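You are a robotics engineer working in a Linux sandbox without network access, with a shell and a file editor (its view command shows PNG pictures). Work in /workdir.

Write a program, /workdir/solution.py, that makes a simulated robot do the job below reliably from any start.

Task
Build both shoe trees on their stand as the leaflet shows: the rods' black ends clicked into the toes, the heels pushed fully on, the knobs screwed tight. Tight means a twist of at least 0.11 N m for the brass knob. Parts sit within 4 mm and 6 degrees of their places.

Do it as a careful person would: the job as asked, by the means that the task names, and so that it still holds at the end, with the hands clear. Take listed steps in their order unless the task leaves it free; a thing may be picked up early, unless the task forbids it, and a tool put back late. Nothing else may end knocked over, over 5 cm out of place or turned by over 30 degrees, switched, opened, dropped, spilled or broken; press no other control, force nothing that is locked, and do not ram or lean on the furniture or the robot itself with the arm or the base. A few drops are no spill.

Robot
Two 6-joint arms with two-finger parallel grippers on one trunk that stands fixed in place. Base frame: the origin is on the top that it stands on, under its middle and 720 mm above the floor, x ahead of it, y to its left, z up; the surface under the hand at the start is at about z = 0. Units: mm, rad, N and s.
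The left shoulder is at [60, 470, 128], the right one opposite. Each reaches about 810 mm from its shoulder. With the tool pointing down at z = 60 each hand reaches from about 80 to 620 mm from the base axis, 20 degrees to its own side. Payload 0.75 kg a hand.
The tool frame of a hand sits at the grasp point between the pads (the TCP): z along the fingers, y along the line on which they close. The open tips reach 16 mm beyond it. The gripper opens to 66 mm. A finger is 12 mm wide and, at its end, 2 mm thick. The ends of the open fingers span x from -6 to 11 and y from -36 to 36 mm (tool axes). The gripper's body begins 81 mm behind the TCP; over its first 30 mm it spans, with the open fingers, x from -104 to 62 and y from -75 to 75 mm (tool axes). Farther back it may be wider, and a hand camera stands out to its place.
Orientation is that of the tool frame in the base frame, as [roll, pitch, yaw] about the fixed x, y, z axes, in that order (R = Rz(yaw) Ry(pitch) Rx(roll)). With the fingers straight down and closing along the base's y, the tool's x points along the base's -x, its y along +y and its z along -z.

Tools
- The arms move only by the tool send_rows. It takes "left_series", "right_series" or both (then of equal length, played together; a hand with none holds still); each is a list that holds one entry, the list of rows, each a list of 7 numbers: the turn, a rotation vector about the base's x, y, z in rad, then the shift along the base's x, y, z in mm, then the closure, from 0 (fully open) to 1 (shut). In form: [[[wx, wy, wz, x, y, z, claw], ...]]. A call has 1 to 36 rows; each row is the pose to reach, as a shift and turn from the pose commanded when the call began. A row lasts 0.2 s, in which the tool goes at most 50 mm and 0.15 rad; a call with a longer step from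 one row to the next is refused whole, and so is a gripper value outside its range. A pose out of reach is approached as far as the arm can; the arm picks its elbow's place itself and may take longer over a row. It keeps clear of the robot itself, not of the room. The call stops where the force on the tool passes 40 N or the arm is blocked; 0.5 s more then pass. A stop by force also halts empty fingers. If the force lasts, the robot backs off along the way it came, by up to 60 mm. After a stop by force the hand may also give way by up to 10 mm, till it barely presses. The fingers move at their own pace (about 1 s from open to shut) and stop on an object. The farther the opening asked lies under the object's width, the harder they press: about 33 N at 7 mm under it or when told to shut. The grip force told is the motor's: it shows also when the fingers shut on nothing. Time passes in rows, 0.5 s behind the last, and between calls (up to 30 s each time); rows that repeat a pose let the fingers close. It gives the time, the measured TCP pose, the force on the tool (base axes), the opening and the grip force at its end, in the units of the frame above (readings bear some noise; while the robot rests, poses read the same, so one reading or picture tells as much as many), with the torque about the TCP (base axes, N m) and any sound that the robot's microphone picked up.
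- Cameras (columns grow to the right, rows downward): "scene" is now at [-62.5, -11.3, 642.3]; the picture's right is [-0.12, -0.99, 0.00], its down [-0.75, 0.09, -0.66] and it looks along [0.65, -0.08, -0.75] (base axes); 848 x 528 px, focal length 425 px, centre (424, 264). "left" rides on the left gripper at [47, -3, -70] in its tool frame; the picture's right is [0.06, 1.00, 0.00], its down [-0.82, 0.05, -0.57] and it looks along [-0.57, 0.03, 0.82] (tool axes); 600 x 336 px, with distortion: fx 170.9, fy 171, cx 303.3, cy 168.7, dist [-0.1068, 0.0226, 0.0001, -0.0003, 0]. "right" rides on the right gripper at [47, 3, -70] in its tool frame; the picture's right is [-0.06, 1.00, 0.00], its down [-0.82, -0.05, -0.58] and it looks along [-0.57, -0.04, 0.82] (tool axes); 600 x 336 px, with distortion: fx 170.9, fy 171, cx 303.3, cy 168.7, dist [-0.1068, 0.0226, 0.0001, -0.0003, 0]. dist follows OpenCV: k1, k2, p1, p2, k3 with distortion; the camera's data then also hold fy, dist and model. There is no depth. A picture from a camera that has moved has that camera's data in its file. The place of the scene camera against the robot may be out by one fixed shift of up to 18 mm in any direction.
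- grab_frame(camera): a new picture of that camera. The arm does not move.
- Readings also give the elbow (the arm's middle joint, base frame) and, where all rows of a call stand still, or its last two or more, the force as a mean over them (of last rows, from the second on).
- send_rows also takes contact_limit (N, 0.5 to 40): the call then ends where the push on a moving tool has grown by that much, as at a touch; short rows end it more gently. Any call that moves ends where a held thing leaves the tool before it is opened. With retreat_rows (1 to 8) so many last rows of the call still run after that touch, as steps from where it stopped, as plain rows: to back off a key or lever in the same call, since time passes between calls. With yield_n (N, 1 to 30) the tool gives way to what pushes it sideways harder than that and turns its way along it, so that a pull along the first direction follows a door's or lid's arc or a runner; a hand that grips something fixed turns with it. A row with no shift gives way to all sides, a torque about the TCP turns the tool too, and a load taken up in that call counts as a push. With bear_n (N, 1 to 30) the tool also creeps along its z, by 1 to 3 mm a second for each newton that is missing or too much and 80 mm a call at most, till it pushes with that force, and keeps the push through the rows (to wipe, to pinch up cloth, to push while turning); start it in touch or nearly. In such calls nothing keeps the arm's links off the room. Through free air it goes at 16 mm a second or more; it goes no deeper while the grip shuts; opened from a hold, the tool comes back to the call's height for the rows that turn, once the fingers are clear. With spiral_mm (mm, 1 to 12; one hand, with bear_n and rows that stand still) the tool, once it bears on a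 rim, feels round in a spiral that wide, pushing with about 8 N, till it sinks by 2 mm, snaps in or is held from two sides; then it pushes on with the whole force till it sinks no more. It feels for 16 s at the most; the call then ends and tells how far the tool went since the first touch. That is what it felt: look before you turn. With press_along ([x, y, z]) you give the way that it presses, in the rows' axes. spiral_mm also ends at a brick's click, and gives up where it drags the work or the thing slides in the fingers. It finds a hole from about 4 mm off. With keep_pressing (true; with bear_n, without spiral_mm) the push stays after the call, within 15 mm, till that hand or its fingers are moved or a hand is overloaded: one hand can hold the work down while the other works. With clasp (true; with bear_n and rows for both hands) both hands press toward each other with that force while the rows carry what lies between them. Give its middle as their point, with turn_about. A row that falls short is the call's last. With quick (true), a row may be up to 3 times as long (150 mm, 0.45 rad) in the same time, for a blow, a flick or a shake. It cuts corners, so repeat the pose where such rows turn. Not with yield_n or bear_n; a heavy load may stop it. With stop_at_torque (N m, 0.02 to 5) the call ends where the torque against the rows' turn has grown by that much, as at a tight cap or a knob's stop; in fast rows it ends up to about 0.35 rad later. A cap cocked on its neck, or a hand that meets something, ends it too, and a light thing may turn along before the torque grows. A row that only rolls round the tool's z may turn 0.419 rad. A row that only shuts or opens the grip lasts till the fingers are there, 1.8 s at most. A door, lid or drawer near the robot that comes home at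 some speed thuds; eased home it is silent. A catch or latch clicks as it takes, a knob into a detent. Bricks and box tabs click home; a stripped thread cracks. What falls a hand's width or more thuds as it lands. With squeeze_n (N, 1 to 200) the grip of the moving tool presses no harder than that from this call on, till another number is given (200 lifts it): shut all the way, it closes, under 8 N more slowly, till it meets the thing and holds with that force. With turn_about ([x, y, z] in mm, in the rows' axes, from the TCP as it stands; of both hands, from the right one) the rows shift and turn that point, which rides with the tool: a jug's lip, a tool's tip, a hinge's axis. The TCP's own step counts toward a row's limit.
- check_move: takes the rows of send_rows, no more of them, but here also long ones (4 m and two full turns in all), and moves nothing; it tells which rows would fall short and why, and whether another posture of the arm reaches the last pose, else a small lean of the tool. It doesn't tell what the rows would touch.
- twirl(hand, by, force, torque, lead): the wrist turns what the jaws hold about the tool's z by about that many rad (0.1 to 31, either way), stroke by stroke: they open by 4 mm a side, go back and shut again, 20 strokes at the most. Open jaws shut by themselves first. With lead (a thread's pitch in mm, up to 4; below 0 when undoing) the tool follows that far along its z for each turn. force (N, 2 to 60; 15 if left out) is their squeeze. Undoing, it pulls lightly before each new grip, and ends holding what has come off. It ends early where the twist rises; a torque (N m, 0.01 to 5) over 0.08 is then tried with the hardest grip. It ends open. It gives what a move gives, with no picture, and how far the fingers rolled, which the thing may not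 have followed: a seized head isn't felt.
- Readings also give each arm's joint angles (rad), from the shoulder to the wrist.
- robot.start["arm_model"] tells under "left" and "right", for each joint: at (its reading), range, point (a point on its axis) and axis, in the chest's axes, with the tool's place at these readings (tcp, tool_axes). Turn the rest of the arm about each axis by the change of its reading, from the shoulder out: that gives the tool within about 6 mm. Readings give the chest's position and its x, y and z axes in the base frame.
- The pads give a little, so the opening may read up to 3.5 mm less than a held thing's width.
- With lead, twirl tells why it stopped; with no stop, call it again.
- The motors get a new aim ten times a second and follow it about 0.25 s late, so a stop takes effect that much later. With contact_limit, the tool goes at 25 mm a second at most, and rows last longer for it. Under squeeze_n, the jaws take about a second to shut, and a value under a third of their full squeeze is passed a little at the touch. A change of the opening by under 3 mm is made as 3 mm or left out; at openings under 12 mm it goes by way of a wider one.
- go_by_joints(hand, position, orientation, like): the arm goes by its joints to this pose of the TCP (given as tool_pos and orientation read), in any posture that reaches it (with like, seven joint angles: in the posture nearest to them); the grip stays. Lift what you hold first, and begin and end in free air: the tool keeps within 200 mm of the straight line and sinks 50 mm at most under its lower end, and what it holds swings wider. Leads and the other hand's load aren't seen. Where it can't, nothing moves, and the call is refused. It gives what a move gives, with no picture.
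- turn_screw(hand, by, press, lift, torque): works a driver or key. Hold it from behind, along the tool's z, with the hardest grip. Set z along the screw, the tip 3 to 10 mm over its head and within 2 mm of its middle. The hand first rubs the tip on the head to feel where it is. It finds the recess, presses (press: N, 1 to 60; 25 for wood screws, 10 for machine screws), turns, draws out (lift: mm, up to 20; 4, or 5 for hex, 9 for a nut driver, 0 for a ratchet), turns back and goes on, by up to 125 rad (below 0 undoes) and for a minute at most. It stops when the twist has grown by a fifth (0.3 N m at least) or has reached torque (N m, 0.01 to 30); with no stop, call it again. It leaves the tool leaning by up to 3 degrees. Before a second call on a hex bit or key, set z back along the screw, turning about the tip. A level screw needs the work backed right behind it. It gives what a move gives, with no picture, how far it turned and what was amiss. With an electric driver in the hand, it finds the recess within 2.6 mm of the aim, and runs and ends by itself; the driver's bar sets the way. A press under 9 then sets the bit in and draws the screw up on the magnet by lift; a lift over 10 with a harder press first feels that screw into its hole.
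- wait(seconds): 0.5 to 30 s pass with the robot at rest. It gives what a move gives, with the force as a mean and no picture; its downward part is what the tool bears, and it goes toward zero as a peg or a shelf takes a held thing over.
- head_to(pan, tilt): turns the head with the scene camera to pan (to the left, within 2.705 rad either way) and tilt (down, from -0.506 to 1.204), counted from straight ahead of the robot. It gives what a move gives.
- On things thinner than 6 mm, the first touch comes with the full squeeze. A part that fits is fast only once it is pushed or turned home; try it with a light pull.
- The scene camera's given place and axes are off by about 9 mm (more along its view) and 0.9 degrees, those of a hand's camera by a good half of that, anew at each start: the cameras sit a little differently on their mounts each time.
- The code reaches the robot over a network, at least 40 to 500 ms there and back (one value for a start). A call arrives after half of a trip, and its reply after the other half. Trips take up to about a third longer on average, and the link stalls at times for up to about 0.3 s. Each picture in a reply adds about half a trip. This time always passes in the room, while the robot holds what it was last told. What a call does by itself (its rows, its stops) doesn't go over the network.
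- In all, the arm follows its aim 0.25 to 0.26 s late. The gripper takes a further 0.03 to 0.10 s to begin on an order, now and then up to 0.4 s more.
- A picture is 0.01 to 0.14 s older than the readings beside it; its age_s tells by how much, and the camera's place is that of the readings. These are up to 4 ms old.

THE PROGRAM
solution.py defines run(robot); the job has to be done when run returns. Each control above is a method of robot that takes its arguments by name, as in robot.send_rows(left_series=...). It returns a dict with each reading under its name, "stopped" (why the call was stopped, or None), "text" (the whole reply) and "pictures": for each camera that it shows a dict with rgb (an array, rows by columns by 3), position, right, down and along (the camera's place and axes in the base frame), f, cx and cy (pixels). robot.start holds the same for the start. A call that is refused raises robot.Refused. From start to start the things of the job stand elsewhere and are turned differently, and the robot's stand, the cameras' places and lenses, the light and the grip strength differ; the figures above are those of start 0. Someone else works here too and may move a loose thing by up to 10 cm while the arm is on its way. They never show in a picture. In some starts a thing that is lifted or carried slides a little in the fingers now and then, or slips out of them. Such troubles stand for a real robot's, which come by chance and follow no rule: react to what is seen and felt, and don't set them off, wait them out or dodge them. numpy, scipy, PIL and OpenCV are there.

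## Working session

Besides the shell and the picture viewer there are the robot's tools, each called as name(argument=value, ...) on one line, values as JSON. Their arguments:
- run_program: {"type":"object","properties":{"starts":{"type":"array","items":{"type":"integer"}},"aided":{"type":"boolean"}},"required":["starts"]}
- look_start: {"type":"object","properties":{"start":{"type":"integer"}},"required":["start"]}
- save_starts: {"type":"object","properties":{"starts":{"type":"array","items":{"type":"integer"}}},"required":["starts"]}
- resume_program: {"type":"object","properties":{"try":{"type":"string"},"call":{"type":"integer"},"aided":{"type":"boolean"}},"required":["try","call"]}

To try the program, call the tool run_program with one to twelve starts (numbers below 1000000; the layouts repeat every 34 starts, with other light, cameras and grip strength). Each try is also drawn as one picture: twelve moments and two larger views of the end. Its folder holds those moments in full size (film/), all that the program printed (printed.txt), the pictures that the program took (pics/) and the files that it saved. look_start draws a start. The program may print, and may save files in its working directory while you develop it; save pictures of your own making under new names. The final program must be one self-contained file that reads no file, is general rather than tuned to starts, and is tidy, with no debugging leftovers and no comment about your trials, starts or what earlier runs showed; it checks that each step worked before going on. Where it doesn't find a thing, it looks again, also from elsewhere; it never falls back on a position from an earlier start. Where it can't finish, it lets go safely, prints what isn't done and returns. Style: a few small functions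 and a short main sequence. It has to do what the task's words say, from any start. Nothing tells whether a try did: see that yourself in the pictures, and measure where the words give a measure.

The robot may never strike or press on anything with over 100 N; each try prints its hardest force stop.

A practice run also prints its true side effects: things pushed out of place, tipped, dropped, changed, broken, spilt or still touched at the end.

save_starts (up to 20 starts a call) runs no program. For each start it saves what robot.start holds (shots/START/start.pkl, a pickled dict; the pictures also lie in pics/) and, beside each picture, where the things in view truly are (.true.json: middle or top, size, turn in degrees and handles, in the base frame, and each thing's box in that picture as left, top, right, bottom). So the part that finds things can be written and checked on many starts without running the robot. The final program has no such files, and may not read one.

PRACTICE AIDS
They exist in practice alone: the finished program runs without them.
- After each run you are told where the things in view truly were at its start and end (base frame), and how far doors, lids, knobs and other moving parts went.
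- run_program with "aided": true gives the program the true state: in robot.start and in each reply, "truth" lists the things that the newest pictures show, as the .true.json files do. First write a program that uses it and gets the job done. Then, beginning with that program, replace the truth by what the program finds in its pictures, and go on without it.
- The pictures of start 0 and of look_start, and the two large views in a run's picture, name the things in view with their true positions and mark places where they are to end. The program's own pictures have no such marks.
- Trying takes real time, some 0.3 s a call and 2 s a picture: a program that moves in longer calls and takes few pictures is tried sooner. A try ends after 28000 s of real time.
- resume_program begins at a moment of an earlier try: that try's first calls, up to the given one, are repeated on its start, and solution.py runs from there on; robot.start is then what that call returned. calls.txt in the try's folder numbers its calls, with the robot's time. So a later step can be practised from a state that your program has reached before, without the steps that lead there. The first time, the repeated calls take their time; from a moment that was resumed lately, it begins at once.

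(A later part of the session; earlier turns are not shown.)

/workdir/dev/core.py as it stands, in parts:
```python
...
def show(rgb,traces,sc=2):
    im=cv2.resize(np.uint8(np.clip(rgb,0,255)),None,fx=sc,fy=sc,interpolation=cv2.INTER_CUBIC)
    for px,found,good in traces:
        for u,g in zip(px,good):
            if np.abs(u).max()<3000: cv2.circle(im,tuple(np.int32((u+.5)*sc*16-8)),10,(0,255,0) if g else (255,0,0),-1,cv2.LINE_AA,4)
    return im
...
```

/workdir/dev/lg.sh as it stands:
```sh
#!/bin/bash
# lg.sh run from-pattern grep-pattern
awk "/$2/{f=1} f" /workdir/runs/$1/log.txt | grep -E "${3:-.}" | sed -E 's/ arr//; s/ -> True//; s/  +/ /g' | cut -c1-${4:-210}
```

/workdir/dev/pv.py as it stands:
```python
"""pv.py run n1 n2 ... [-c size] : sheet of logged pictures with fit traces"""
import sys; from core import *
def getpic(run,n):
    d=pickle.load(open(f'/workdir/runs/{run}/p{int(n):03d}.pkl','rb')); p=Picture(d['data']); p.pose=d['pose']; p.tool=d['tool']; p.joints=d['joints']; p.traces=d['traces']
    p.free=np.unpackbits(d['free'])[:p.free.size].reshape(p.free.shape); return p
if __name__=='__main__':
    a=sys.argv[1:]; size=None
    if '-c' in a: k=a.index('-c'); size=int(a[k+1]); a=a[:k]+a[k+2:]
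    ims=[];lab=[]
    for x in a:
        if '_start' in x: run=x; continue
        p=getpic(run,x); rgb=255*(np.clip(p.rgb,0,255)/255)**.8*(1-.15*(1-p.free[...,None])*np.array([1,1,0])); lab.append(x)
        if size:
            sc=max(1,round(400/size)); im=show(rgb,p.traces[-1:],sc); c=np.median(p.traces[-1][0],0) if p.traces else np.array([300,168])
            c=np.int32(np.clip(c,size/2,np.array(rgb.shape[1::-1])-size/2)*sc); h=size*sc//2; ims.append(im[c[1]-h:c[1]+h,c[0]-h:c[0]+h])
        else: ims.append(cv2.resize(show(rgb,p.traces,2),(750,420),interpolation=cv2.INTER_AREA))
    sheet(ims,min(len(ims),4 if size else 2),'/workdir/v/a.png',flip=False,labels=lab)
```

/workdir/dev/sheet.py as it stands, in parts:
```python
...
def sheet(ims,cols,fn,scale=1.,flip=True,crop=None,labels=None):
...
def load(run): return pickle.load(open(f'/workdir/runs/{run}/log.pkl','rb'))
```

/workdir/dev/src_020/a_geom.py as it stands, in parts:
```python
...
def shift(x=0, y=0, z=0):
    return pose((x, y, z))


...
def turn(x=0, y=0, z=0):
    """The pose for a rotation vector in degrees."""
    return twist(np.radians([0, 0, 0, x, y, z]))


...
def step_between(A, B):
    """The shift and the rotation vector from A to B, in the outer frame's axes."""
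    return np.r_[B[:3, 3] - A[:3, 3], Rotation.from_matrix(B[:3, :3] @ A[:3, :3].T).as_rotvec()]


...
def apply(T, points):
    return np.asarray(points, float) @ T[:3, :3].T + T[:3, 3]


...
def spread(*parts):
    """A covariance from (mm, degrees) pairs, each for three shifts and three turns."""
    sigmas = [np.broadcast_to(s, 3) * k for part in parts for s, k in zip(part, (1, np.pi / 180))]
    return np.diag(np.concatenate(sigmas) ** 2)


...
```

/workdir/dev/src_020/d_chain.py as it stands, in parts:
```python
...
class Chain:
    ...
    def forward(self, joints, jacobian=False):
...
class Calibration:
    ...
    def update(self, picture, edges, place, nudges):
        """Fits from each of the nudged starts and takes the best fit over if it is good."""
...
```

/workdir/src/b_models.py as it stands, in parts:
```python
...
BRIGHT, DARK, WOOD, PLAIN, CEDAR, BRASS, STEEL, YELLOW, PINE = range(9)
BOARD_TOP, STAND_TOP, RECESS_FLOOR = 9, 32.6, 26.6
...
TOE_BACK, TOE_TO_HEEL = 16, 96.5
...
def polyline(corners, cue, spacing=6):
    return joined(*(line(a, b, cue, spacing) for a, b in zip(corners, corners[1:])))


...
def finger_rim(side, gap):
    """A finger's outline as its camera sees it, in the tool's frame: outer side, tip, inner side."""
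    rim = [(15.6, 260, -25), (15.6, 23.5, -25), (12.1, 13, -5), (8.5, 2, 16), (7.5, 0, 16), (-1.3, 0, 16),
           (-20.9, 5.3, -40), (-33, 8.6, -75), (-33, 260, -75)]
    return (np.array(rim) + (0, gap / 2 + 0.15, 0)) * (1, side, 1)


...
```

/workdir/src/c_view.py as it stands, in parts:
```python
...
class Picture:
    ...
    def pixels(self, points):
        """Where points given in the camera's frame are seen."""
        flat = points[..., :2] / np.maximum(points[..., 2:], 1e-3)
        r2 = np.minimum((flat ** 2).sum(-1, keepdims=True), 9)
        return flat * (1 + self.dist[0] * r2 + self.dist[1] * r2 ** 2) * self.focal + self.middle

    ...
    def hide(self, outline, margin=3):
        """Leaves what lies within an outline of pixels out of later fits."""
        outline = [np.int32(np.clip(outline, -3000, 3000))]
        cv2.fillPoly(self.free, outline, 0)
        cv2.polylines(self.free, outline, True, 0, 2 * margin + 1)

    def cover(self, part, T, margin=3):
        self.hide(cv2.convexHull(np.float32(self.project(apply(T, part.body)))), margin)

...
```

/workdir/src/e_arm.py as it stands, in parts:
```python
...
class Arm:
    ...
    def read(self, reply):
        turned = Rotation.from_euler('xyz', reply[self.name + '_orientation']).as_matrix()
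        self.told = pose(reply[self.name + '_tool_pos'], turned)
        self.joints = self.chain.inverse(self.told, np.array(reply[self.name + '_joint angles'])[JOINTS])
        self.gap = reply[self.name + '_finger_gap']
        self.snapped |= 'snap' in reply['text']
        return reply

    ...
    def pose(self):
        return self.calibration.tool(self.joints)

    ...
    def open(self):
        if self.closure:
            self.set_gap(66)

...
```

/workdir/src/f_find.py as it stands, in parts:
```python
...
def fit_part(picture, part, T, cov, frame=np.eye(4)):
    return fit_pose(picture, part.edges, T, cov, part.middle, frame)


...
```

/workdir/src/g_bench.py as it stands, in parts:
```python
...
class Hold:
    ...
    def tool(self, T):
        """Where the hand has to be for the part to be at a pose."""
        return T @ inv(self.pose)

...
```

```bash
cd /workdir; dev/lg.sh 024_start41 "CHECKPOINT 3" "STROKE|TREE|TRUED|TRUTH|SEAT|MISHAP|!|anchor|STOP|set_gap right 0" 330 | sed -E 's/yaw .*//' | cut -c1-260 | head -40
```

```text
1015 2325s anchor <-1.1 0.2 -0.1 | h0.1 z(-0.0 -0.0 +)> -> None
1018 2337s TREE <-49.2 15.8 26.6 | h0.7 z(0.0 -0.1 +)> <-48.2 -81.4 32.6 | h-0.5 z(0.0 -0.0 +)> 1.84 0.77
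1018 2337s TRUTH heel true [-48. -82. 58.] mine-true [-0.2 0.6 0.6] 
1027 2357s set_gap right 0 -> gap 20.20 N 27.80
1029 2373s STROKE 319.44 [-0.4 -1.3 -1.3] [0.60 0.60 -0.20] [-0.36, 0.17, 0.09] 19.80
1035 2389s set_gap right 0 -> gap 20.50 N 27.80
1037 2405s STROKE 639.57 [-0.5 -0.4 0.3] [1.10 3.30 0.50] [-0.35, 0.15, 0.08] 19.80
1043 2421s set_gap right 0 -> gap 20.50 N 27.80
1045 2435s STROKE 959.60 [ 0.1 -1.3 -1. ] [1.40 1.80 -0.70] [-0.32, 0.09, 0.06] 20.20
1053 2453s set_gap right 0 -> gap 21.80 N 28.20
1055 2469s STROKE 1279.77 [ 0.7 -1.9 -0.9] [-3.90 -6.40 -0.80] [0.22, -0.16, 0.01] 21.80
1061 2484s set_gap right 0 -> gap 21.80 N 28.10
1063 2502s STROKE 1599.68 [ 0.6 -1.3 -0.3] [-1.50 -2.70 -0.30] [0.05, 0.04, 0.03] 21.80
1069 2518s set_gap right 0 -> gap 21.80 N 28.00
1071 2535s # send_rows {'stop_at_torque': 0.16} STOP stopped in row 27 (right hand): the held thing left the tool; the commanded pose is now the measured one []
1071 2535s STROKE 1903.61 [-0.3 1.3 1.1] [-1.30 0.20 -0.30] [-0.04, 0.0, 0.06] 0.00
1086 2571s set_gap right 0 -> gap 16.60 N 27.50
1087 2572s ! the knob is not on its stud
1087 2572s MISHAP the knob is not on its stud
1094 2592s anchor <0.9 0.9 -0.0 | h-0.1 z(-0.0 0.0 +)> -> None
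1096 2594s TREE <-51.2 15.5 26.6 | h-1.1 z(-0.0 -0.1 +)> <-55.2 -90.5 32.6 | h-6.5 z(-0.0 -0.0 +)> 5.24 9.61
1096 2594s TRUTH heel true [-55. -91. 58.] mine-true [-0.3 0.5 0.6] 
1107 2612s set_gap right 0 -> gap 50.90 N 28.60
1110 2617s TRUED <-50.0 -81.4 32.2 | h-0.2 z(0.1 0.2 +)> [-10.90 -18.40 4.90]
1117 2629s anchor <0.3 0.1 0.0 | h-0.0 z(-0.0 0.0 +)> -> None
1119 2632s TREE <-50.3 15.4 26.7 | h0.4 z(0.0 -0.1 +)> <-49.5 -81.4 32.6 | h0.5 z(0.0 0.0 +)> 0.47 0.32
1119 2632s TRUTH heel true [-49. -81. 58.] mine-true [-0.5 -0.4 0.6] 
1130 2654s set_gap right 0 -> gap 21.80 N 28.30
1131 2655s # send_rows {'stop_at_torque': 0.16} STOP stopped in row 3 (right hand): the torque grew by the amount asked; the commanded pose is now the measured one []
1131 2655s STROKE 6.89 [ 1.2 -1.6 -0.1] [-2.90 -3.90 1.50] [0.22, -0.27, -0.04] 21.40
1137 2668s anchor <-0.1 -0.0 -0.0 | h-0.0 z(-0.0 0.0 +)> -> None
1139 2671s TREE <-50.9 15.0 26.6 | h0.1 z(0.0 -0.1 +)> <-51.4 -82.4 32.6 | h-1.2 z(-0.0 0.0 +)> 1.38 0.91
1139 2671s TRUTH heel true [-51. -82. 58.] mine-true [-0.4 -0.4 0.6] 
1149 2688s set_gap right 0 -> gap 51.20 N 28.10
1152 2692s TRUED <-48.4 -80.8 33.0 | h0.2 z(-0.2 0.6 +)> [-9.30 -17.50 4.10]
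1159 2704s anchor <-0.2 -0.1 -0.1 | h0.0 z(-0.0 0.0 +)> -> None
1161 2706s TREE <-49.8 15.7 26.6 | h0.7 z(0.0 -0.1 +)> <-48.2 -81.2 32.6 | h1.0 z(0.0 0.0 +)> 1.77 0.47
1161 2706s TRUTH heel true [-48. -81. 58.] mine-true [-0.2 -0.2 0.6] 
1164 2709s anchor <0.2 -0.1 -0.0 | h-0.0 z(-0.0 0.0 +)> -> None
1166 2712s SEAT Fit(0.69 n34 <-48.4 -81.6 74.0 | h0.9 z(0.0 0.0 +)> [ 0.2 -0.3 -4.5 0. 0. 0. ]) -2.53
```

```bash
cd /workdir/dev; cat > k3.py <<'E'
from pv import *
import re
for s in (62,66,40,38,41,42,43,44,46,52,53,57):
    S=pickle.load(open(f'/workdir/runs/024_start{s}/sends.pkl','rb'))
    N=re.findall(r'set_gap right 0 -> gap 2\d\.\d+ N ([\d.]+)',open(f'/workdir/runs/024_start{s}/log.txt').read())[-1]
    out=[];back=[]
    for x in S:
        if x['arm']!='right': continue
        d=np.degrees(x['q'][5]-x['q0'][5])
        if 'stop_at_torque' in x['k']:
            m=re.search(r'stopped in row (\d+)',x['text'])
            out.append('%d%s'%(100*x['M'][2], '' if not m else '[%d]'%d))
        elif d<-300: back.append(x['M'][2])
    print(s,N,'back %.3f±%.3f'%(np.mean(back),np.std(back)),' '.join(out))
d=pickle.load(open('/workdir/runs/024_start57/p160.pkl','rb'))
print([t for t in d['truth'] if 'knob' in t['name'] or 'heel' in t['name']][:3] if isinstance(d['truth'],list) else d['truth'].keys())
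x=[x for x in S if 'stop_at_torque' in x['k'] and 'stopped in' in x['text']][0]; print(x['text'])
E
python k3.py
```

```text
Traceback (most recent call last):
  File "/workdir/dev/k3.py", line 5, in <module>
    N=re.findall(r'set_gap right 0 -> gap 2\d\.\d+ N ([\d.]+)',open(f'/workdir/runs/024_start{s}/log.txt').read())[-1]
      ~~~~~~~~~~~~~~~~~~~~~~~~~~~~~~~~~~~~~~~~~~~~~~~~~~~~~~~~~~~~~~~~~~~~~~~~~~~~~~~~~~~~~~~~~~~~~~~~~~~~~~~~~~~~^^^^
IndexError: list index out of range
```

```bash
cd /workdir/dev; sed -i "s/set_gap right 0 -> gap 2/gap 2/" k3.py; python k3.py
```

```text
62 33.00 back -0.040±0.021 7 6 2 7
66 33.20 back -0.040±0.028 7 8 7 10 6 -5[248] 0[4] 2 2 0 8 12 21 -12[6] -13[4]
40 33.10 back -0.022±0.021 7 2 5 1 9 -3[254] -9[5] 1 5 7 11 1 5 -3[154] -9[3]
38 33.10 back -0.024±0.018 4 7 4 6 11 0[256] -4[11] 8 1 8 9 8 -3[263] -12[4]
41 28.30 back -0.025±0.025 12 3 8 9 3 -3[247] -8[5] 9 8 6 1 3 6[303] -4[6]
42 32.60 back -0.019±0.027 8 4 4 7 4 -3[258] -5[16] 0 3 5 6 7 0[251] -7[4]
43 22.90 back -0.029±0.038 6 9 5 8 4 -6[258] -4[8] 5 10 6 13 3 -3[275] -2[3]
44 25.90 back -0.012±0.032 8 3 9 4 3 -8[266] -7[5] 13 8 4 6 11 -6[257] 3[6]
46 30.00 back -0.031±0.024 6 8 5 3 4 5 -6[67] -6[17] 10 5 3 7 8 6 -7[239] 0[5]
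52 33.10 back -0.045±0.025 8 4 7 7 5 -3[264] -4[5] 5 8 6 13 8 -6[273] -9[5]
53 33.00 back -0.027±0.032 4 5 2 4 4 0[255] -3[9] 3 6 10 6 6 -5[253] -4[6]
57 33.60 back -0.037±0.016 6 6 6 3 1 -3[257] -7[7] 7 2 6 6 6 4 -7[80] -3[13]Traceback (most recent call last):
  File "/workdir/dev/k3.py", line 15, in <module>
    d=pickle.load(open('/workdir/runs/024_start57/p160.pkl','rb'))
                  ~~~~^^^^^^^^^^^^^^^^^^^^^^^^^^^^^^^^^^^^^^^^^^^
FileNotFoundError: [Errno 2] No such file or directory: '/workdir/runs/024_start57/p160.pkl'
```

```bash
cd /workdir/dev; cat > k4.py <<'E'
from pv import *
rows=pickle.load(open('k1.pkl','rb')); cache={}
def info(run):
    if run not in cache:
        S=pickle.load(open(f'/workdir/runs/{run}/sends.pkl','rb')); cp=pickle.load(open(f'/workdir/runs/{run}/cp_6.pkl','rb'))
        ch=object.__new__(Chain); vars(ch).update(cp['right']['chain'])
        calls=open(f'/workdir/runs/{run}/calls.txt').read().split('\n')
        cache[run]=ch,{s['call']:s for s in S},[int(c.split()[0]) for c in calls if 'grab_frame' in c]
    return cache[run]
R=[]
for r in rows:
    ch,by,g=info(r['run']); n=r['n']; a=getpic(r['run'],n)
    q=by[g[n]-1]['q']; disc=ch.forward(a.joints)[:3,3]-ch.forward(q)[:3,3]
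    b=getpic(r['run'],n+1); q2=by[g[n+1]-1]['q']; disc2=inv(ch.forward(q2))@ch.forward(b.joints)
    held=disc2@r['held']   # as the program had it
    # in-hand fit
    fits=[fit_part(a,Knob,shift(x=dx)@held,spread(((2,.5,.1),(.2,.2,.2))),a.tool) for dx in (0,-2,2)]
    f=max(fits,key=lambda f:f.count)
    rel=r['ek']-r['eh']
    rel1=apply(a.tool@held,(0,0,11))-r['tk']-r['eh']
    rel2=apply(a.tool@f.pose,(0,0,11))-r['tk']-r['eh']
    R.append([rel,rel1,rel2])
    print(r['run'][-2:],n,'held',held[:3,3],'now',rel[:2],'consistent',rel1,'fit',rel2[:2],'%.2f n%d'%(f.share,f.count),(f.pose[:3,3]-held[:3,3])[:2])
R=np.array(R); print(R.mean(0),np.sqrt((R**2).mean(0)))
E
python k4.py | sed 's/  */ /g'
```

```text
62 112 held [-0.46 0.16 17.87] now [-3.45 -1.01] consistent [-1.88 -0.63 -0.65] fit [-1.88 -0.63] 0.00 n0 [0. 0.]
62 116 held [-0.48 0.13 17.8 ] now [-3.71 0.25] consistent [-2.02 0.66 -0.7 ] fit [-2.02 0.66] 0.00 n0 [0. 0.]
62 120 held [-0.47 0.12 17.82] now [-2.48 0.35] consistent [-0.99 0.64 -0.54] fit [-0.99 0.64] 0.00 n0 [0. 0.]
62 124 held [-0.39 0.15 17.85] now [-2.53 -0.49] consistent [-1.13 0.17 -0.75] fit [-1.13 0.17] 0.00 n0 [0. 0.]
66 117 held [ 0.01 -0.03 20.28] now [-2.87 -1.3 ] consistent [-2.23 0.86 -1.19] fit [-2.23 0.86] 0.00 n0 [0. 0.]
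66 121 held [-0.05 0.01 20.3 ] now [-3.12 -2.08] consistent [-2.11 -0.07 -0.71] fit [-2.11 -0.07] 0.00 n0 [0. 0.]
66 125 held [-0. -0.06 20.29] now [-1.96 -2.93] consistent [-1.26 -0.92 -0.79] fit [-1.26 -0.92] 0.00 n0 [0. 0.]
66 129 held [ 0.03 -0.03 20.25] now [-3.49 -1.29] consistent [-2.71 0.38 -0.53] fit [-2.71 0.38] 0.00 n0 [0. 0.]
66 154 held [ 0.02 0.03 18.36] now [-2.19 -3.15] consistent [-1.43 -1.15 -1.12] fit [-1.43 -1.15] 0.00 n0 [0. 0.]
66 158 held [ 0.04 0.01 18.43] now [-1.89 -2.56] consistent [-1.39 -0.5 -1.19] fit [-1.39 -0.5 ] 0.00 n0 [0. 0.]
66 162 held [-0. -0.05 18.41] now [-0.82 -2.43] consistent [-0.18 -0.41 -0.71] fit [-0.18 -0.41] 0.00 n0 [0. 0.]
66 166 held [-0.01 0.01 18.34] now [-2.75 -2.84] consistent [-1.99 -0.8 -1.37] fit [-1.99 -0.8 ] 0.00 n0 [0. 0.]
40 109 held [ 1.66 0.02 20.26] now [-0.88 1.03] consistent [-0.28 -0.24 -0. ] fit [-0.28 -0.24] 0.00 n0 [0. 0.]
40 134 held [ 0.88 -0.1 18.97] now [-1.75 -0.3 ] consistent [-0.83 -1.7 1.58] fit [-0.83 -1.7 ] 0.00 n0 [0. 0.]
40 138 held [ 0.83 -0.08 18.95] now [-2.87 0.4 ] consistent [-1.68 -0.84 0.93] fit [-1.68 -0.84] 0.00 n0 [0. 0.]
38 132 held [-0.26 -0.21 18.77] now [2.1 0.05] consistent [ 0.15 -0.48 -0.34] fit [ 0.15 -0.48] 0.00 n0 [0. 0.]
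38 179 held [-1.13 -0.25 19.03] now [-0.82 0.17] consistent [-2.6 -0.5 0.41] fit [-2.6 -0.5] 0.00 n0 [0. 0.]
41 119 held [-1.05 0.08 19.22] now [-0.37 -2.23] consistent [-1.8 -0.76 -0.96] fit [-1.8 -0.76] 0.00 n0 [0. 0.]
41 123 held [-1.08 0.07 19.16] now [-0.33 -1.4 ] consistent [-1.78 0.16 -1.27] fit [-1.78 0.16] 0.00 n0 [0. 0.]
41 153 held [-0.35 -0. 19.57] now [-0.03 -3.67] consistent [-1.57 -2.32 -1.58] fit [-1.57 -2.32] 0.00 n0 [0. 0.]
41 157 held [-0.33 -0.07 19.55] now [ 0.02 -2.99] consistent [-1.45 -1.62 -1.59] fit [-1.45 -1.62] 0.00 n0 [0. 0.]
41 161 held [-0.25 -0.02 19.53] now [-0.42 -2.13] consistent [-1.79 -0.79 -1.55] fit [-1.79 -0.79] 0.00 n0 [0. 0.]
41 165 held [-0.3 -0.03 19.55] now [-1.1 -1.88] consistent [-2.34 -0.85 -1.97] fit [-2.34 -0.85] 0.00 n0 [0. 0.]
41 169 held [-0.31 -0.07 19.54] now [ 0.25 -2.49] consistent [-1.51 -1.1 -1.01] fit [-1.51 -1.1 ] 0.00 n0 [0. 0.]
41 173 held [-0.32 -0.04 19.56] now [ 0.26 -2.03] consistent [-1.22 -0.61 -1.25] fit [-1.22 -0.61] 0.00 n0 [0. 0.]
42 122 held [ 1.05 -0.02 19.53] now [-1.1 1.28] consistent [-2.34 -1.13 -0.46] fit [-2.34 -1.13] 0.00 n0 [0. 0.]
42 152 held [-0.33 0.05 21.11] now [0.29 1.79] consistent [-0.61 -0.91 -1.17] fit [-0.61 -0.91] 0.00 n0 [0. 0.]
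43 109 held [-0.02 0. 18.69] now [-3.12 0.85] consistent [-1.92 0.24 -0.42] fit [-1.92 0.24] 0.00 n0 [0. 0.]
43 113 held [ 0.01 -0.02 18.7 ] now [-3.19 1.43] consistent [-1.74 0.56 -0.21] fit [-1.74 0.56] 0.00 n0 [0. 0.]
43 117 held [-0.02 -0. 18.71] now [-2.86 0.19] consistent [-1.31 -0.62 0.29] fit [-1.31 -0.62] 0.00 n0 [0. 0.]
43 121 held [-0.02 -0.04 18.65] now [-2.7 -0.49] consistent [-1.03 -1.3 -0.99] fit [-1.03 -1.3 ] 0.00 n0 [0. 0.]
43 146 held [-0.18 0.13 19.01] now [-3.16 -0.13] consistent [-1.37 -0.38 -0.62] fit [-1.37 -0.38] 0.00 n0 [0. 0.]
43 150 held [-0.18 0.08 19. ] now [-3.38 0.71] consistent [-1.68 0.15 -1.15] fit [-1.68 0.15] 0.00 n0 [0. 0.]
43 154 held [-0.21 0.1 18.99] now [-2.8 -1.17] consistent [-1.23 -1.69 -1.29] fit [-1.23 -1.69] 0.00 n0 [0. 0.]
43 158 held [-0.16 0.07 19.02] now [-1.65 -0.89] consistent [-0.16 -1.47 -1.47] fit [-0.16 -1.47] 0.00 n0 [0. 0.]
44 113 held [ 0.27 0.03 17.15] now [0.86 1.16] consistent [-1.06 0.52 -0.31] fit [-1.06 0.52] 0.00 n0 [0. 0.]
44 143 held [ 0.42 -0.1 19.14] now [ 0.99 -0.23] consistent [-0.72 -0.93 -1.09] fit [-0.72 -0.93] 0.00 n0 [0. 0.]
46 110 held [ 0.19 -0.02 19.77] now [-3.15 1.59] consistent [-1.57 -0.09 -1.06] fit [-1.57 -0.09] 0.00 n0 [0. 0.]
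46 114 held [ 0.2 -0.06 19.76] now [-3.39 1.9 ] consistent [-1.77 0.21 -1.35] fit [-1.77 0.21] 0.00 n0 [0. 0.]
46 118 held [ 0.16 -0.06 19.74] now [-3.83 0.69] consistent [-2.04 -0.8 -1.51] fit [-2.04 -0.8 ] 0.00 n0 [0. 0.]
46 122 held [ 0.16 -0.07 19.78] now [-3.66 0.35] consistent [-1.94 -1.05 -1.83] fit [-1.94 -1.05] 0.00 n0 [0. 0.]
46 147 held [ 1.16 -0.07 19.85] now [-3.38 1.58] consistent [-1.44 0.03 -0.04] fit [-1.44 0.03] 0.00 n0 [0. 0.]
52 111 held [ 0.38 0.08 21.38] now [0.11 0.6 ] consistent [-1.3 -1.12 -2.06] fit [-1.3 -1.12] 0.00 n0 [0. 0.]
52 136 held [ 1.22 -0.08 18.59] now [1.09 0.54] consistent [ 0.09 -1.17 -0.5 ] fit [ 0.09 -1.17] 0.00 n0 [0. 0.]
53 119 held [ 0.79 -0.01 21.08] now [0.79 1.17] consistent [-0.41 -0.38 -2. ] fit [-0.41 -0.38] 0.00 n0 [0. 0.]
53 144 held [ 0.32 -0.04 17.05] now [0.47 0.33] consistent [-0.43 -1.39 -0.91] fit [-0.43 -1.39] 0.00 n0 [0. 0.]
57 109 held [ 0.73 -0.05 20.51] now [-0.91 -0.35] consistent [-1.73 1.03 -0.02] fit [-1.73 1.03] 0.00 n0 [0. 0.]
57 134 held [ 1.6 0.04 19.51] now [-0.8 -1.87] consistent [-1.53 -0.71 -0.35] fit [-1.53 -0.71] 0.00 n0 [0. 0.]
[[-1.58 -0.54 -0.87]
 [-1.4 -0.54 -0.82]
 [-1.4 -0.54 -0.82]] [[2.25 1.61 1.16]
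 [1.56 0.91 1.09]
 [1.56 0.91 1.09]]
```

```bash
cd /workdir/dev; python - <<'E'
s=open('k4.py').read()
s=s.replace("    # in-hand fit\n","""    a.free[:]=1
    for side in (-1,1): a.hide(a.pixels(apply(inv(a.pose)@a.tool,polyline(finger_rim(side,21.6),DARK,3)[0])),1)
""").replace("    print(r['run'][-2:]","    ims.append(show(a.rgb,[f.trace],4)[90*4:230*4,230*4:370*4])\n    print(r['run'][-2:]").replace("R=[]","R=[];ims=[]").replace("'held',held[:3,3],'now',rel[:2],","")
s+="\nsheet(ims[::6],4,'/workdir/v/a.png',flip=False)\n"
open('k4.py','w').write(s)
E
python k4.py | sed 's/  */ /g'
```

```text
62 112 consistent [-1.88 -0.63 -0.65] fit [-2.18 -0.98] 0.83 n19 [-0.44 0.14]
62 116 consistent [-2.02 0.66 -0.7 ] fit [-2.28 0.32] 0.87 n20 [-0.4 0.15]
62 120 consistent [-0.99 0.64 -0.54] fit [-1.24 0.25] 0.87 n20 [-0.42 0.21]
62 124 consistent [-1.13 0.17 -0.75] fit [-1.44 -0.25] 0.87 n20 [-0.48 0.19]
66 117 consistent [-2.23 0.86 -1.19] fit [-1.65 0.29] 0.93 n27 [0.26 0.78]
66 121 consistent [-2.11 -0.07 -0.71] fit [-1.85 -0.27] 0.86 n24 [0.14 0.3 ]
66 125 consistent [-1.26 -0.92 -0.79] fit [-0.8 -1.53] 0.90 n26 [0.13 0.75]
66 129 consistent [-2.71 0.38 -0.53] fit [-2.66 0.13] 0.93 n26 [-0.07 0.24]
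66 154 consistent [-1.43 -1.15 -1.12] fit [-1.07 -1.37] 0.88 n23 [0.16 0.39]
66 158 consistent [-1.39 -0.5 -1.19] fit [-1.32 -1.15] 0.92 n24 [-0.34 0.55]
66 162 consistent [-0.18 -0.41 -0.71] fit [-0.21 -1.31] 0.96 n26 [-0.57 0.71]
66 166 consistent [-1.99 -0.8 -1.37] fit [-2.75 -1.64] 0.79 n22 [-1.12 0.2 ]
40 109 consistent [-0.28 -0.24 -0. ] fit [-0.04 -0.37] 0.88 n21 [0.16 0.21]
40 134 consistent [-0.83 -1.7 1.58] fit [ 0.66 -0.43] 0.96 n22 [ 1.95 -0.25]
40 138 consistent [-1.68 -0.84 0.93] fit [-0.28 0.36] 0.96 n22 [ 1.83 -0.25]
38 132 consistent [ 0.15 -0.48 -0.34] fit [ 0.51 -1.6 ] 0.88 n29 [-0.2 1.16]
38 179 consistent [-2.6 -0.5 0.41] fit [-1.11 -0.87] 0.88 n29 [0.95 1.21]
41 119 consistent [-1.8 -0.76 -0.96] fit [-1.81 -1.51] 0.83 n20 [-0.35 0.66]
41 123 consistent [-1.78 0.16 -1.27] fit [-1.67 -0.54] 0.79 n19 [-0.23 0.67]
41 153 consistent [-1.57 -2.32 -1.58] fit [-1.67 -2.63] 0.81 n21 [-0.27 0.18]
41 157 consistent [-1.45 -1.62 -1.59] fit [-1.79 -2.01] 0.80 n20 [-0.51 0.11]
41 161 consistent [-1.79 -0.79 -1.55] fit [-2.21 -1.13] 0.76 n19 [-0.54 0.02]
41 165 consistent [-2.34 -0.85 -1.97] fit [-2.95 -1.46] 0.88 n21 [-0.86 0.11]
41 169 consistent [-1.51 -1.1 -1.01] fit [-2.04 -1.71] 0.88 n21 [-0.79 0.16]
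41 173 consistent [-1.22 -0.61 -1.25] fit [-1.79 -1.2 ] 0.79 n19 [-0.82 0.12]
42 122 consistent [-2.34 -1.13 -0.46] fit [-1.87 -0.96] 0.75 n18 [0.49 0.07]
42 152 consistent [-0.61 -0.91 -1.17] fit [-0.47 -1.06] 0.64 n16 [0.01 0.2 ]
43 109 consistent [-1.92 0.24 -0.42] fit [-2.19 0.41] 0.71 n20 [-0.15 -0.28]
43 113 consistent [-1.74 0.56 -0.21] fit [-1.08 0.77] 0.88 n22 [0.68 0.11]
43 117 consistent [-1.31 -0.62 0.29] fit [-1.26 -0.53] 0.82 n23 [ 0.09 -0.05]
43 121 consistent [-1.03 -1.3 -0.99] fit [-1.29 -1.44] 0.82 n23 [-0.29 -0. ]
43 146 consistent [-1.37 -0.38 -0.62] fit [-1.44 -0.17] 0.68 n19 [ 0.08 -0.21]
43 150 consistent [-1.68 0.15 -1.15] fit [-2.83 -0.17] 0.70 n21 [-1.12 -0.44]
43 154 consistent [-1.23 -1.69 -1.29] fit [-2.92 -2.39] 0.84 n26 [-1.78 -0.46]
43 158 consistent [-0.16 -1.47 -1.47] fit [-2.07 -2.49] 0.74 n23 [-2.14 -0.36]
44 113 consistent [-1.06 0.52 -0.31] fit [-1.54 0.42] 0.80 n24 [-0.48 -0.12]
44 143 consistent [-0.72 -0.93 -1.09] fit [-0.88 -1.02] 0.87 n26 [-0.19 -0.03]
46 110 consistent [-1.57 -0.09 -1.06] fit [-1.37 0.28] 0.84 n21 [ 0.35 -0.24]
46 114 consistent [-1.77 0.21 -1.35] fit [-1.29 0.5 ] 0.92 n23 [ 0.56 -0.04]
46 118 consistent [-2.04 -0.8 -1.51] fit [-2.11 -0.8 ] 0.85 n22 [-0.07 -0.03]
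46 122 consistent [-1.94 -1.05 -1.83] fit [-1.41 -0.68] 0.84 n21 [ 0.65 -0.09]
46 147 consistent [-1.44 0.03 -0.04] fit [-1.63 0.54] 0.92 n24 [ 0.16 -0.52]
52 111 consistent [-1.3 -1.12 -2.06] fit [-2.66 -1.97] 0.77 n20 [-1.6 0.05]
52 136 consistent [ 0.09 -1.17 -0.5 ] fit [-0.03 -1.22] 0.88 n22 [-0.13 -0.04]
53 119 consistent [-0.41 -0.38 -2. ] fit [-1.19 -1.05] 0.96 n27 [-1.02 0.15]
53 144 consistent [-0.43 -1.39 -0.91] fit [-0.72 -1.66] 0.81 n21 [-0.4 0.01]
57 109 consistent [-1.73 1.03 -0.02] fit [-1.96 0.56] 0.84 n26 [-0.44 0.28]
57 134 consistent [-1.53 -0.71 -0.35] fit [-1.09 -0.93] 0.74 n23 [0.19 0.45]
[[-1.58 -0.54 -0.87]
 [-1.4 -0.54 -0.82]
 [-1.48 -0.78 -0.8 ]] [[2.25 1.61 1.16]
 [1.56 0.91 1.09]
 [1.7 1.18 1.07]]
```

View /workdir/v/a.png

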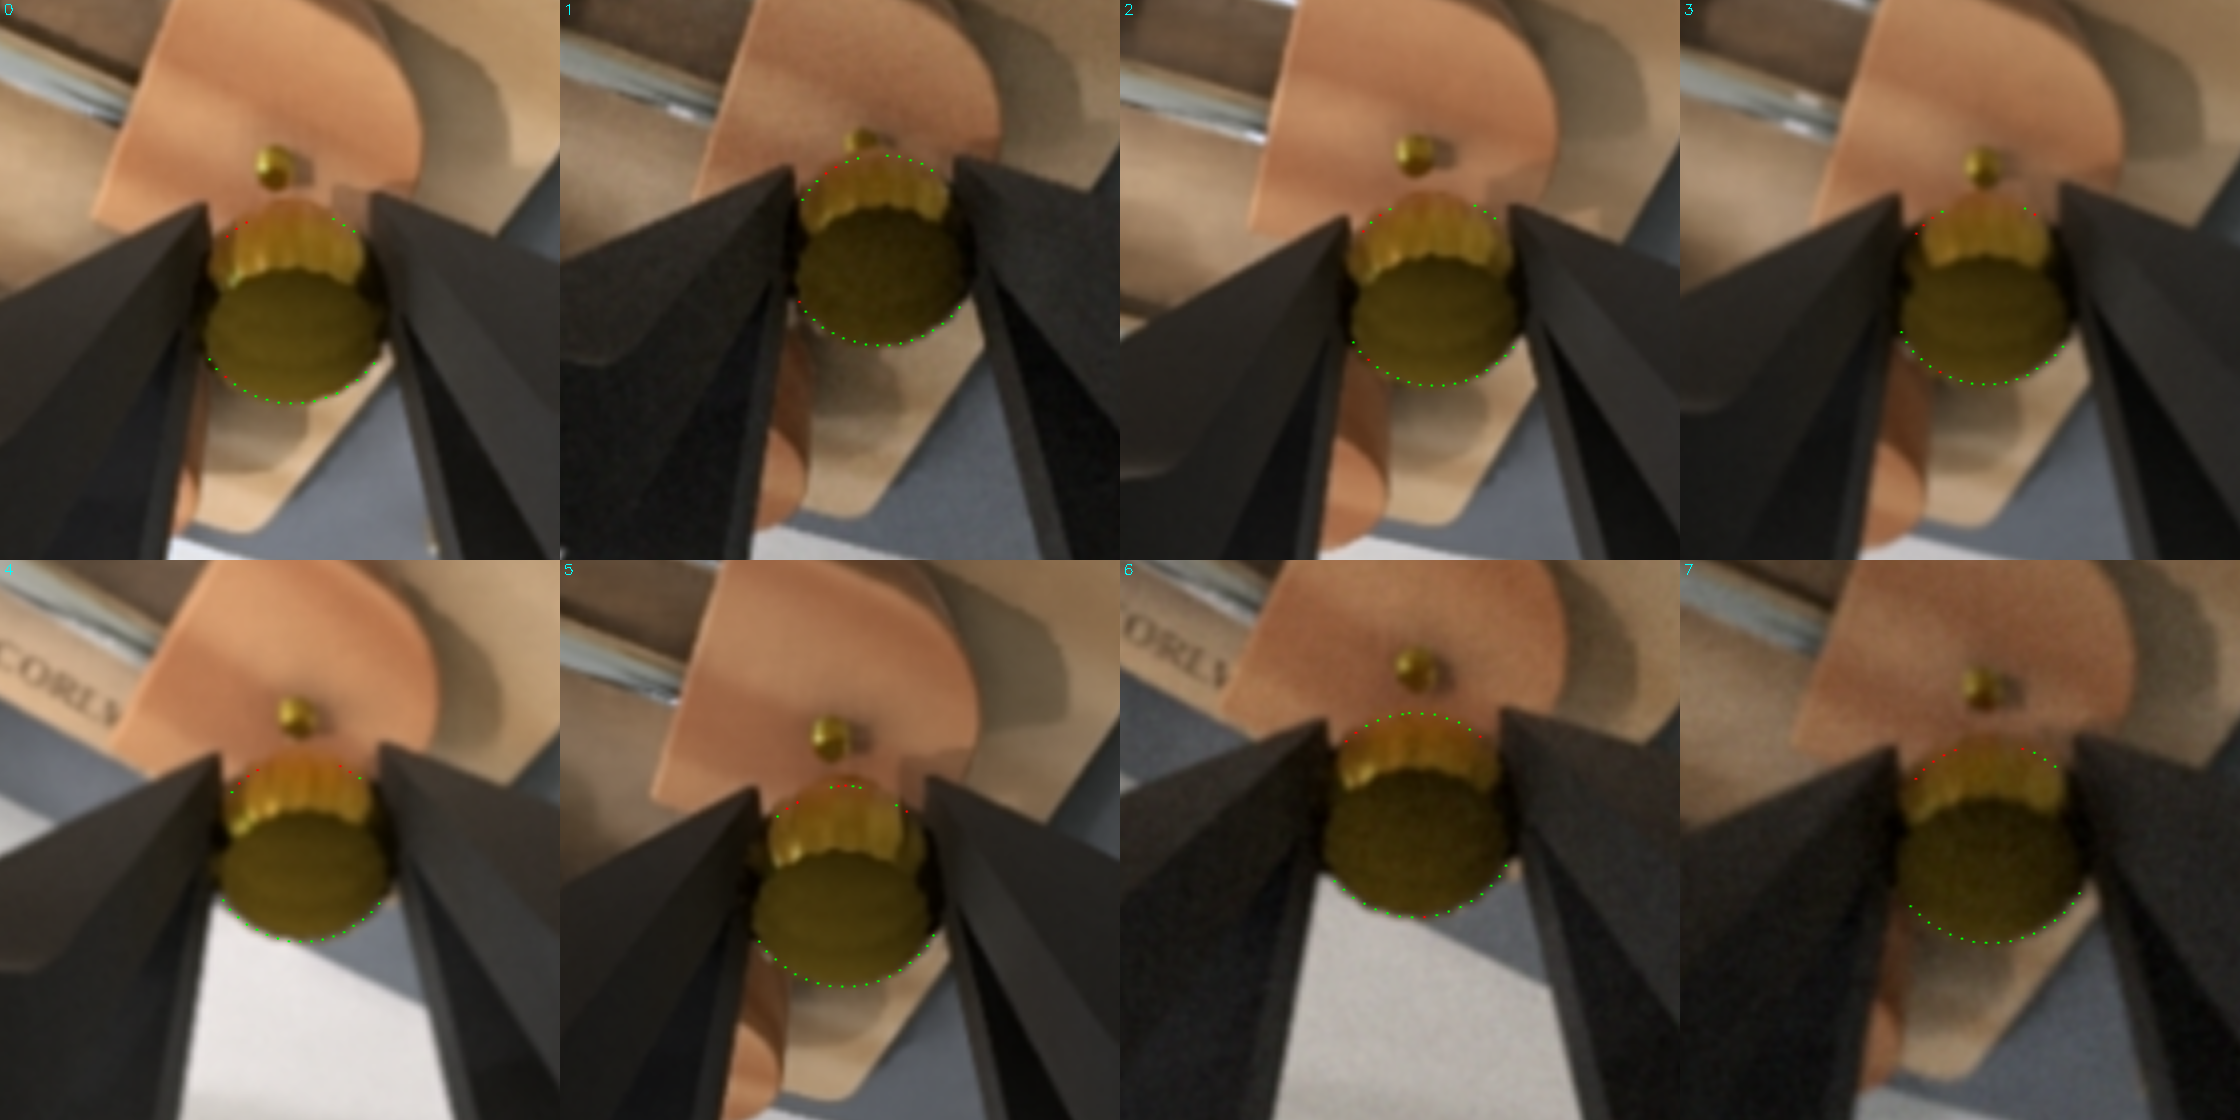

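```bash
cd /workdir/dev; cat > k5.py <<'E'
from pv import *
import re
def P(s):
    v=[float(x) for x in re.findall(r'-?\d+\.\d+',s)]
    return shift(*v[:3])@turn(x=-v[5],y=v[4])@turn(z=v[3])
ims=[]
for s in (66,40,41,43,52,57,38):
    run=f'024_start{s}'; L=open(f'/workdir/runs/{run}/log.txt').read().split('\n')
    for i,l in enumerate(L):
        if ' TREE ' in l:
            n=int(re.search(r'pic(\d+)',L[i-1]).group(1)); heel=P(l.split('<')[2]); x=50*np.sign(heel[0,3])
            p=getpic(run,n); p.cover(Heel,heel); d=pickle.load(open(f'/workdir/runs/{run}/p{n:03d}.pkl','rb'))
            things=d['truth']; st=[t for t in things if t['name']=='shoe tree stand'][0]; S=inv(shift(*st['centre'][:2])@turn(z=(st['yaw']+45)%90-45))
            t=min([t for t in things if 'toe' in t['name']],key=lambda t:abs(apply(S,t['centre'])[0]-x))
            place=shift(x,TOE_BACK-1,RECESS_FLOOR)
            fits=[fit_part(p,RoddedToe,shift(dx,0,3*abs(np.sign(dx)))@place,spread(((3,3,2),(2,2,2)))) for dx in (0,6,-6)]
            f=max(fits,key=lambda f:f.count)
            print(s,n,'true',apply(S,t['centre'])-(x,0,0),t['tilt'],round(t['yaw']-st['yaw']),'fixed',P(l.split('<')[1])[:3,3]-place[:3,3],'free %.2f'%f.share,step_between(place,f.pose)*[1,1,1,57,57,57],apply(f.pose,(0,57.5,26))-(x,0,0))
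            if s==66 and n>180: ims.append(show(p.rgb,[f.trace],3)[40*3:300*3,180*3:420*3])
sheet(ims[:3],3,'/workdir/v/a.png',flip=False)
E
python k5.py | sed 's/  */ /g'
```

```text
66 134 true [ 0. 73. 52.] 90 91 fixed [ 1.1 -1.6 -0.1] free 0.90 [ 1.53 -2.17 -0.22 0.96 -1.13 1.3 ] [-0.3 69.86 53.33]
66 136 true [ 1. 74. 52.] 90 90 fixed [ 0.4 -0.3 0. ] free 0.88 [ 0.53 -2.45 2.05 0.5 -0.84 0.29] [-0.15 69.82 55.15]
66 141 true [ 1. 74. 52.] 90 90 fixed [ 1.2 0.1 -0.1] free 0.91 [ 1.49 0.72 -1.61 1.43 -0.94 0.72] [ 0.33 72.54 52.42]
66 171 true [ 0. 73. 52.] 90 91 fixed [ 1.3 -0.2 0.1] free 0.92 [ 1.36 -2.79 1.49 0.48 -0.61 1.5 ] [-0.43 69.46 54.57]
66 176 true [-1. 74. 52.] 90 91 fixed [0.8 0.2 0. ] free 0.95 [ 0.8 -2.34 1.83 0.67 -0.41 1.13] [-0.52 69.83 55.1 ]
66 181 true [ 0. 74. 52.] 90 91 fixed [0.5 0.1 0.1] free 0.96 [ 0.45 -2.45 2.15 0.25 -0.14 0.79] [-0.42 69.93 55.01]
66 183 true [35. 64. 62.] 94 75 fixed [ 4.1 -0.3 0. ] free 0.75 [ 18.98 -7.33 5.3 -0.04 0.52 -13.46] [32.67 63.56 57.8 ]
66 188 true [ 6. 73. 57.] 91 88 fixed [5.5 0.3 0.1] free 0.89 [ 6.21 -1.51 3.99 1.56 -1.74 -1.35] [ 6.75 70.24 58.16]
66 193 true [ 4. 73. 57.] 91 89 fixed [3.8 0.9 0.1] free 0.87 [ 4.22 -0.33 3.9 1.34 -0.99 -1.2 ] [ 4.96 71.53 57.85]
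66 197 true [ 1. 74. 52.] 90 90 fixed [ 0.7 -0.6 0. ] free 0.84 [ 1.01 -2.4 2.07 0.29 -1.28 0.73] [-0.32 69.95 54.95]
66 199 true [ 4. 73. 57.] 91 89 fixed [3.6 1.2 0.1] free 0.91 [ 4.08 -0.05 3.26 1.69 -0.88 -1.1 ] [ 4.77 71.65 57.56]
40 114 true [ 0. 72. 52.] 90 91 fixed [ 0. -1.2 -0.1] free 0.93 [ 0.45 -1.47 -0.62 1.05 -1.18 1.79] [-1.9 70.5 53.01]
40 116 true [ 0. 73. 52.] 90 90 fixed [-0.3 0.2 0. ] free 0.82 [ 0.21 0.17 -0.68 1.12 -1.24 -0.24] [-0.13 72.15 53.04]
40 121 true [ 0. 74. 52.] 90 90 fixed [ 0.7 -0.4 0. ] free 0.88 [ 0.75 -2.04 1.83 0.43 -1.22 0.74] [-0.56 70.25 54.85]
40 143 true [-1. 72. 52.] 90 91 fixed [ 0. -0.7 0.1] free 0.88 [ 0.04 -3.05 1.43 0.59 -0.21 1.32] [-1.39 69.16 54.62]
40 148 true [ 0. 73. 52.] 90 91 fixed [ 0.2 -0.1 0. ] free 0.90 [ 0.1 -2.36 1.18 1.03 -0.1 0.47] [-0.42 69.66 54.82]
40 150 true [ 1. 73. 52.] 90 90 fixed [ 0.1 -0.1 0. ] free 0.88 [ 0.05 -3.22 2.4 0.46 0.17 -0.21] [ 0.34 69.07 55.46]
40 155 true [ 1. 73. 52.] 90 90 fixed [ 0.2 -0.8 0. ] free 0.86 [ 0.26 -3.3 2.34 0.43 -0.15 0.37] [-0.18 69. 55.37]
40 159 true [ 1. 74. 52.] 90 90 fixed [0.7 0.4 0. ] free 0.85 [ 0.78 -1.58 1.55 0.51 -0.54 0.51] [ 0.02 70.68 54.66]
40 161 true [ 1. 73. 52.] 90 90 fixed [0.2 0.2 0. ] free 0.93 [ 0.05 -1.96 1.17 0.79 0.2 0.12] [ 0.02 70.18 54.57]
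41 128 true [ 0. 74. 52.] 90 91 fixed [ 1.3 -0.5 0. ] free 0.84 [ 1.57 -1.31 0.87 0.93 -0.46 1.35] [ 0. 70.74 54.4 ]
41 133 true [ 0. 73. 52.] 90 90 fixed [0.1 0.2 0. ] free 0.88 [ 0.4 -0.89 0.74 1.17 -1.13 0.65] [-0.78 71.06 54.5 ]
41 135 true [ 0. 74. 52.] 90 89 fixed [-1.7 0.2 0. ] free 0.75 [-1.72 -0.35 0.23 1.08 0.08 -1.12] [-0.56 71.64 53.91]
41 140 true [ 0. 74. 52.] 90 91 fixed [0.5 0.6 0. ] free 0.79 [ 0.94 -0.56 0.9 1.05 -1.45 1.48] [-1.22 71.42 54.52]
41 178 true [ 0. 73. 52.] 90 91 fixed [0.8 0.8 0. ] free 0.96 [ 0.75 -0.86 1.04 1.03 -0.16 0.75] [-0.08 71.16 54.68]
41 180 true [ 1. 73. 52.] 90 89 fixed [-1.2 0.5 0. ] free 0.92 [-1.3 -1.8 1.05 0.96 0.01 -1.17] [-0.12 70.24 54.61]
41 185 true [ 0. 74. 52.] 90 90 fixed [-0.3 0.4 0.1] free 0.95 [-0.36 -1.62 1.67 0.66 -0.13 0.45] [-0.87 70.58 54.94]
41 187 true [ 0. 74. 52.] 90 90 fixed [-0.9 0. 0. ] free 0.88 [-0.9 -1.22 1.14 1.12 -0.31 0.13] [-1.18 70.76 54.86]
41 192 true [ 0. 74. 52.] 90 91 fixed [0.2 0.7 0. ] free 0.88 [ 0.25 -0.94 1.02 1.01 -0.12 0.7 ] [-0.5 71.09 54.64]
41 196 true [ 0. 74. 52.] 90 91 fixed [0.5 0. 0. ] free 0.82 [ 0.69 -0.99 1.2 0.75 -0.61 1.16] [-0.76 71.15 54.55]
41 198 true [ 0. 74. 52.] 90 91 fixed [0. 1. 0.] free 0.95 [ 0.11 -1.33 1.32 0.97 -0.56 0.79] [-0.94 70.71 54.89]
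43 126 true [-1. 73. 52.] 90 91 fixed [ 0.3 -0.9 0. ] free 0.90 [ 0.53 -2.17 0.47 0.81 -0.85 1.61] [-1.48 69.92 53.87]
43 128 true [ 0. 73. 52.] 90 89 fixed [-0.9 -0.1 0. ] free 0.89 [-0.5 -0.51 0.27 1. -1.08 0.04] [-1.05 71.53 53.87]
43 133 true [ 0. 73. 52.] 90 90 fixed [-0.4 0. 0. ] free 0.88 [-0.09 -0.84 0.36 0.89 -0.85 0.35] [-0.84 71.24 53.86]
43 163 true [-1. 73. 52.] 90 91 fixed [ 0.2 -0.7 0. ] free 0.90 [ 0.32 -2.52 0.14 1.08 -0.34 1.55] [-1.39 69.45 53.82]
43 165 true [ 1. 73. 52.] 90 89 fixed [-0.9 0.2 0.1] free 0.93 [-1.01 -2.66 1.91 0.43 -0.18 -0.65] [-0.43 69.64 54.95]
43 170 true [ 1. 73. 52.] 90 90 fixed [ 0.2 -0.2 -0.1] free 0.91 [ 0.52 0.44 -2.91 2.11 -0.11 0.35] [ 0.11 71.94 51.8 ]
43 174 true [ 1. 73. 52.] 90 90 fixed [-0.1 -0.2 0. ] free 0.93 [ 0.2 -1.81 1.39 0.65 -0.88 0.06] [-0.27 70.4 54.63]
43 176 true [ 1. 73. 52.] 90 90 fixed [ 0.5 -0.5 -0.1] free 0.95 [ 0.52 -1.96 0.56 1.09 -0.48 0.16] [ 0.13 70.03 54.25]
52 116 true [ 0. 73. 52.] 90 90 fixed [-0.9 0.4 0. ] free 0.75 [-0.79 -1.34 1.57 1.07 -0.01 -0.24] [-0.55 70.66 55.25]
52 118 true [ 1. 73. 52.] 90 89 fixed [-1.6 1. 0. ] free 0.81 [-1.32 -0.43 -0.15 1.8 -0.67 -0.96] [-0.68 71.22 54.25]
52 123 true [ 1. 74. 52.] 90 90 fixed [-0.5 0.2 0. ] free 0.80 [-0.28 -1.63 1.94 0.36 -0.86 0.26] [-0.93 70.7 54.89]
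52 141 true [ 1. 74. 52.] 90 89 fixed [-1.6 -0.1 0. ] free 0.86 [-1.85 -1.33 0.09 1.36 0.54 -1.8 ] [ 0.2 70.5 54.04]
52 146 true [ 1. 74. 52.] 90 90 fixed [-0.2 1. 0. ] free 0.84 [-0.58 -2.2 0.03 1.93 0.75 -0.69] [ 0.47 69.38 54.56]
52 148 true [ 1. 73. 52.] 90 89 fixed [-1.4 0.4 0. ] free 0.81 [-1.43 -0.82 -0.38 1.73 0.14 -1.7 ] [ 0.34 70.84 53.95]
52 153 true [ 0. 73. 52.] 90 90 fixed [-0.8 0.3 0. ] free 0.79 [-0.85 -0.14 -1.05 1.87 0.06 -1.13] [ 0.32 71.47 53.42]
52 157 true [ 0. 73. 52.] 90 90 fixed [0. 0.4 0. ] free 0.80 [ 0.04 -1.27 1.21 1.2 -0.08 0.47] [-0.47 70.66 55.02]
52 159 true [ 0. 73. 52.] 90 90 fixed [-1. -0.5 -0.1] free 0.82 [-1.08 -1.4 0.01 1.74 0.11 -0.67] [-0.35 70.27 54.35]
57 114 true [ 0. 74. 52.] 90 91 fixed [ 0.6 -0.8 0. ] free 0.90 [ 0.72 -2.97 2.69 0.21 -0.81 1.02] [-0.68 69.42 55.49]
57 116 true [ 1. 73. 52.] 90 89 fixed [-0.9 -0.4 0. ] free 0.84 [-0.77 -1.09 0.45 1.02 -0.32 -0.5 ] [-0.42 70.93 54.08]
57 121 true [ 1. 73. 52.] 90 90 fixed [ 0.5 -0.6 0. ] free 0.88 [ 0.87 -1.57 1.39 0.52 -1.24 0.69] [-0.39 70.69 54.49]
57 139 true [ 0. 73. 52.] 90 91 fixed [ 0.8 -1. 0. ] free 0.85 [ 0.87 -2.11 1.3 0.52 -0.51 1.48] [-0.85 70.13 54.42]
57 144 true [ 1. 73. 52.] 90 90 fixed [ 0. -0.5 0. ] free 0.90 [-0.17 -1.83 0.83 0.82 0.31 0.22] [-0.24 70.29 54.26]
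57 146 true [ 0. 74. 52.] 90 90 fixed [ 0.4 -0.9 0. ] free 0.81 [ 0.78 -0.85 0.35 2.11 -1.02 0.21] [ 0.09 70.65 55.05]
57 151 true [ 0. 74. 52.] 90 90 fixed [ 0.7 -0.3 0. ] free 0.91 [ 0.71 -2.87 2.82 0.14 -0.14 0.41] [ 0.23 69.56 55.56]
57 155 true [ 0. 74. 52.] 90 90 fixed [ 0.6 -0.4 0. ] free 0.91 [ 0.85 -1.55 1.63 0.65 -1.09 0.7 ] [-0.36 70.65 54.87]
57 157 true [ 0. 74. 52.] 90 90 fixed [ 0.5 -0.5 0. ] free 0.82 [ 0.45 -1.03 0.36 0.94 -0.01 0.27] [ 0.17 71.04 53.9 ]
38 137 true [ 0. 73. 52.] 90 91 fixed [ 0. -0.9 -0.1] free 0.91 [ 0.27 -1.77 0.1 1.38 -0.57 1.58] [-1.58 70.05 54.07]
38 139 true [ 0. 74. 52.] 90 90 fixed [-1.1 -0.6 0. ] free 0.87 [-0.56 -1.79 1.05 1.23 -1.51 0.18] [-1.45 70.13 54.88]
38 144 true [ 0. 74. 52.] 90 89 fixed [-1.1 -0.4 0. ] free 0.89 [-0.86 -0.72 -0.03 1.44 -0.82 0.18] [-1.43 71.11 54. ]
38 184 true [-1. 73. 52.] 90 92 fixed [-0.1 0.1 0. ] free 0.96 [-0.08 -2.68 1.08 1.07 -0.09 1.36] [-1.48 69.3 54.76]
38 186 true [ 0. 73. 52.] 90 89 fixed [-1.8 1. 0. ] free 0.94 [-1.89 -1.22 0.52 1.44 0.15 -1.3 ] [-0.52 70.59 54.56]
38 191 true [ 0. 73. 52.] 90 89 fixed [-0.8 0.9 0. ] free 0.93 [-0.93 -1.41 1.07 1.15 0.22 -0.49] [-0.33 70.56 54.82]
38 196 true [ 0. 73. 52.] 90 89 fixed [-0.9 0.9 0. ] free 0.95 [-0.79 -1.11 0.34 1.48 -0.34 -0.44] [-0.5 70.7 54.42]
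38 200 true [ 0. 73. 52.] 90 89 fixed [-0.9 -0.7 0. ] free 0.79 [-0.68 -1.98 1.41 0.72 -1.08 0.02] [-1.2 70.18 54.74]
38 202 true [ 0. 73. 52.] 90 89 fixed [-0.7 0.5 0. ] free 0.94 [-0.52 -0.96 0.6 1.32 -0.65 -0.36] [-0.46 70.92 54.53]
```

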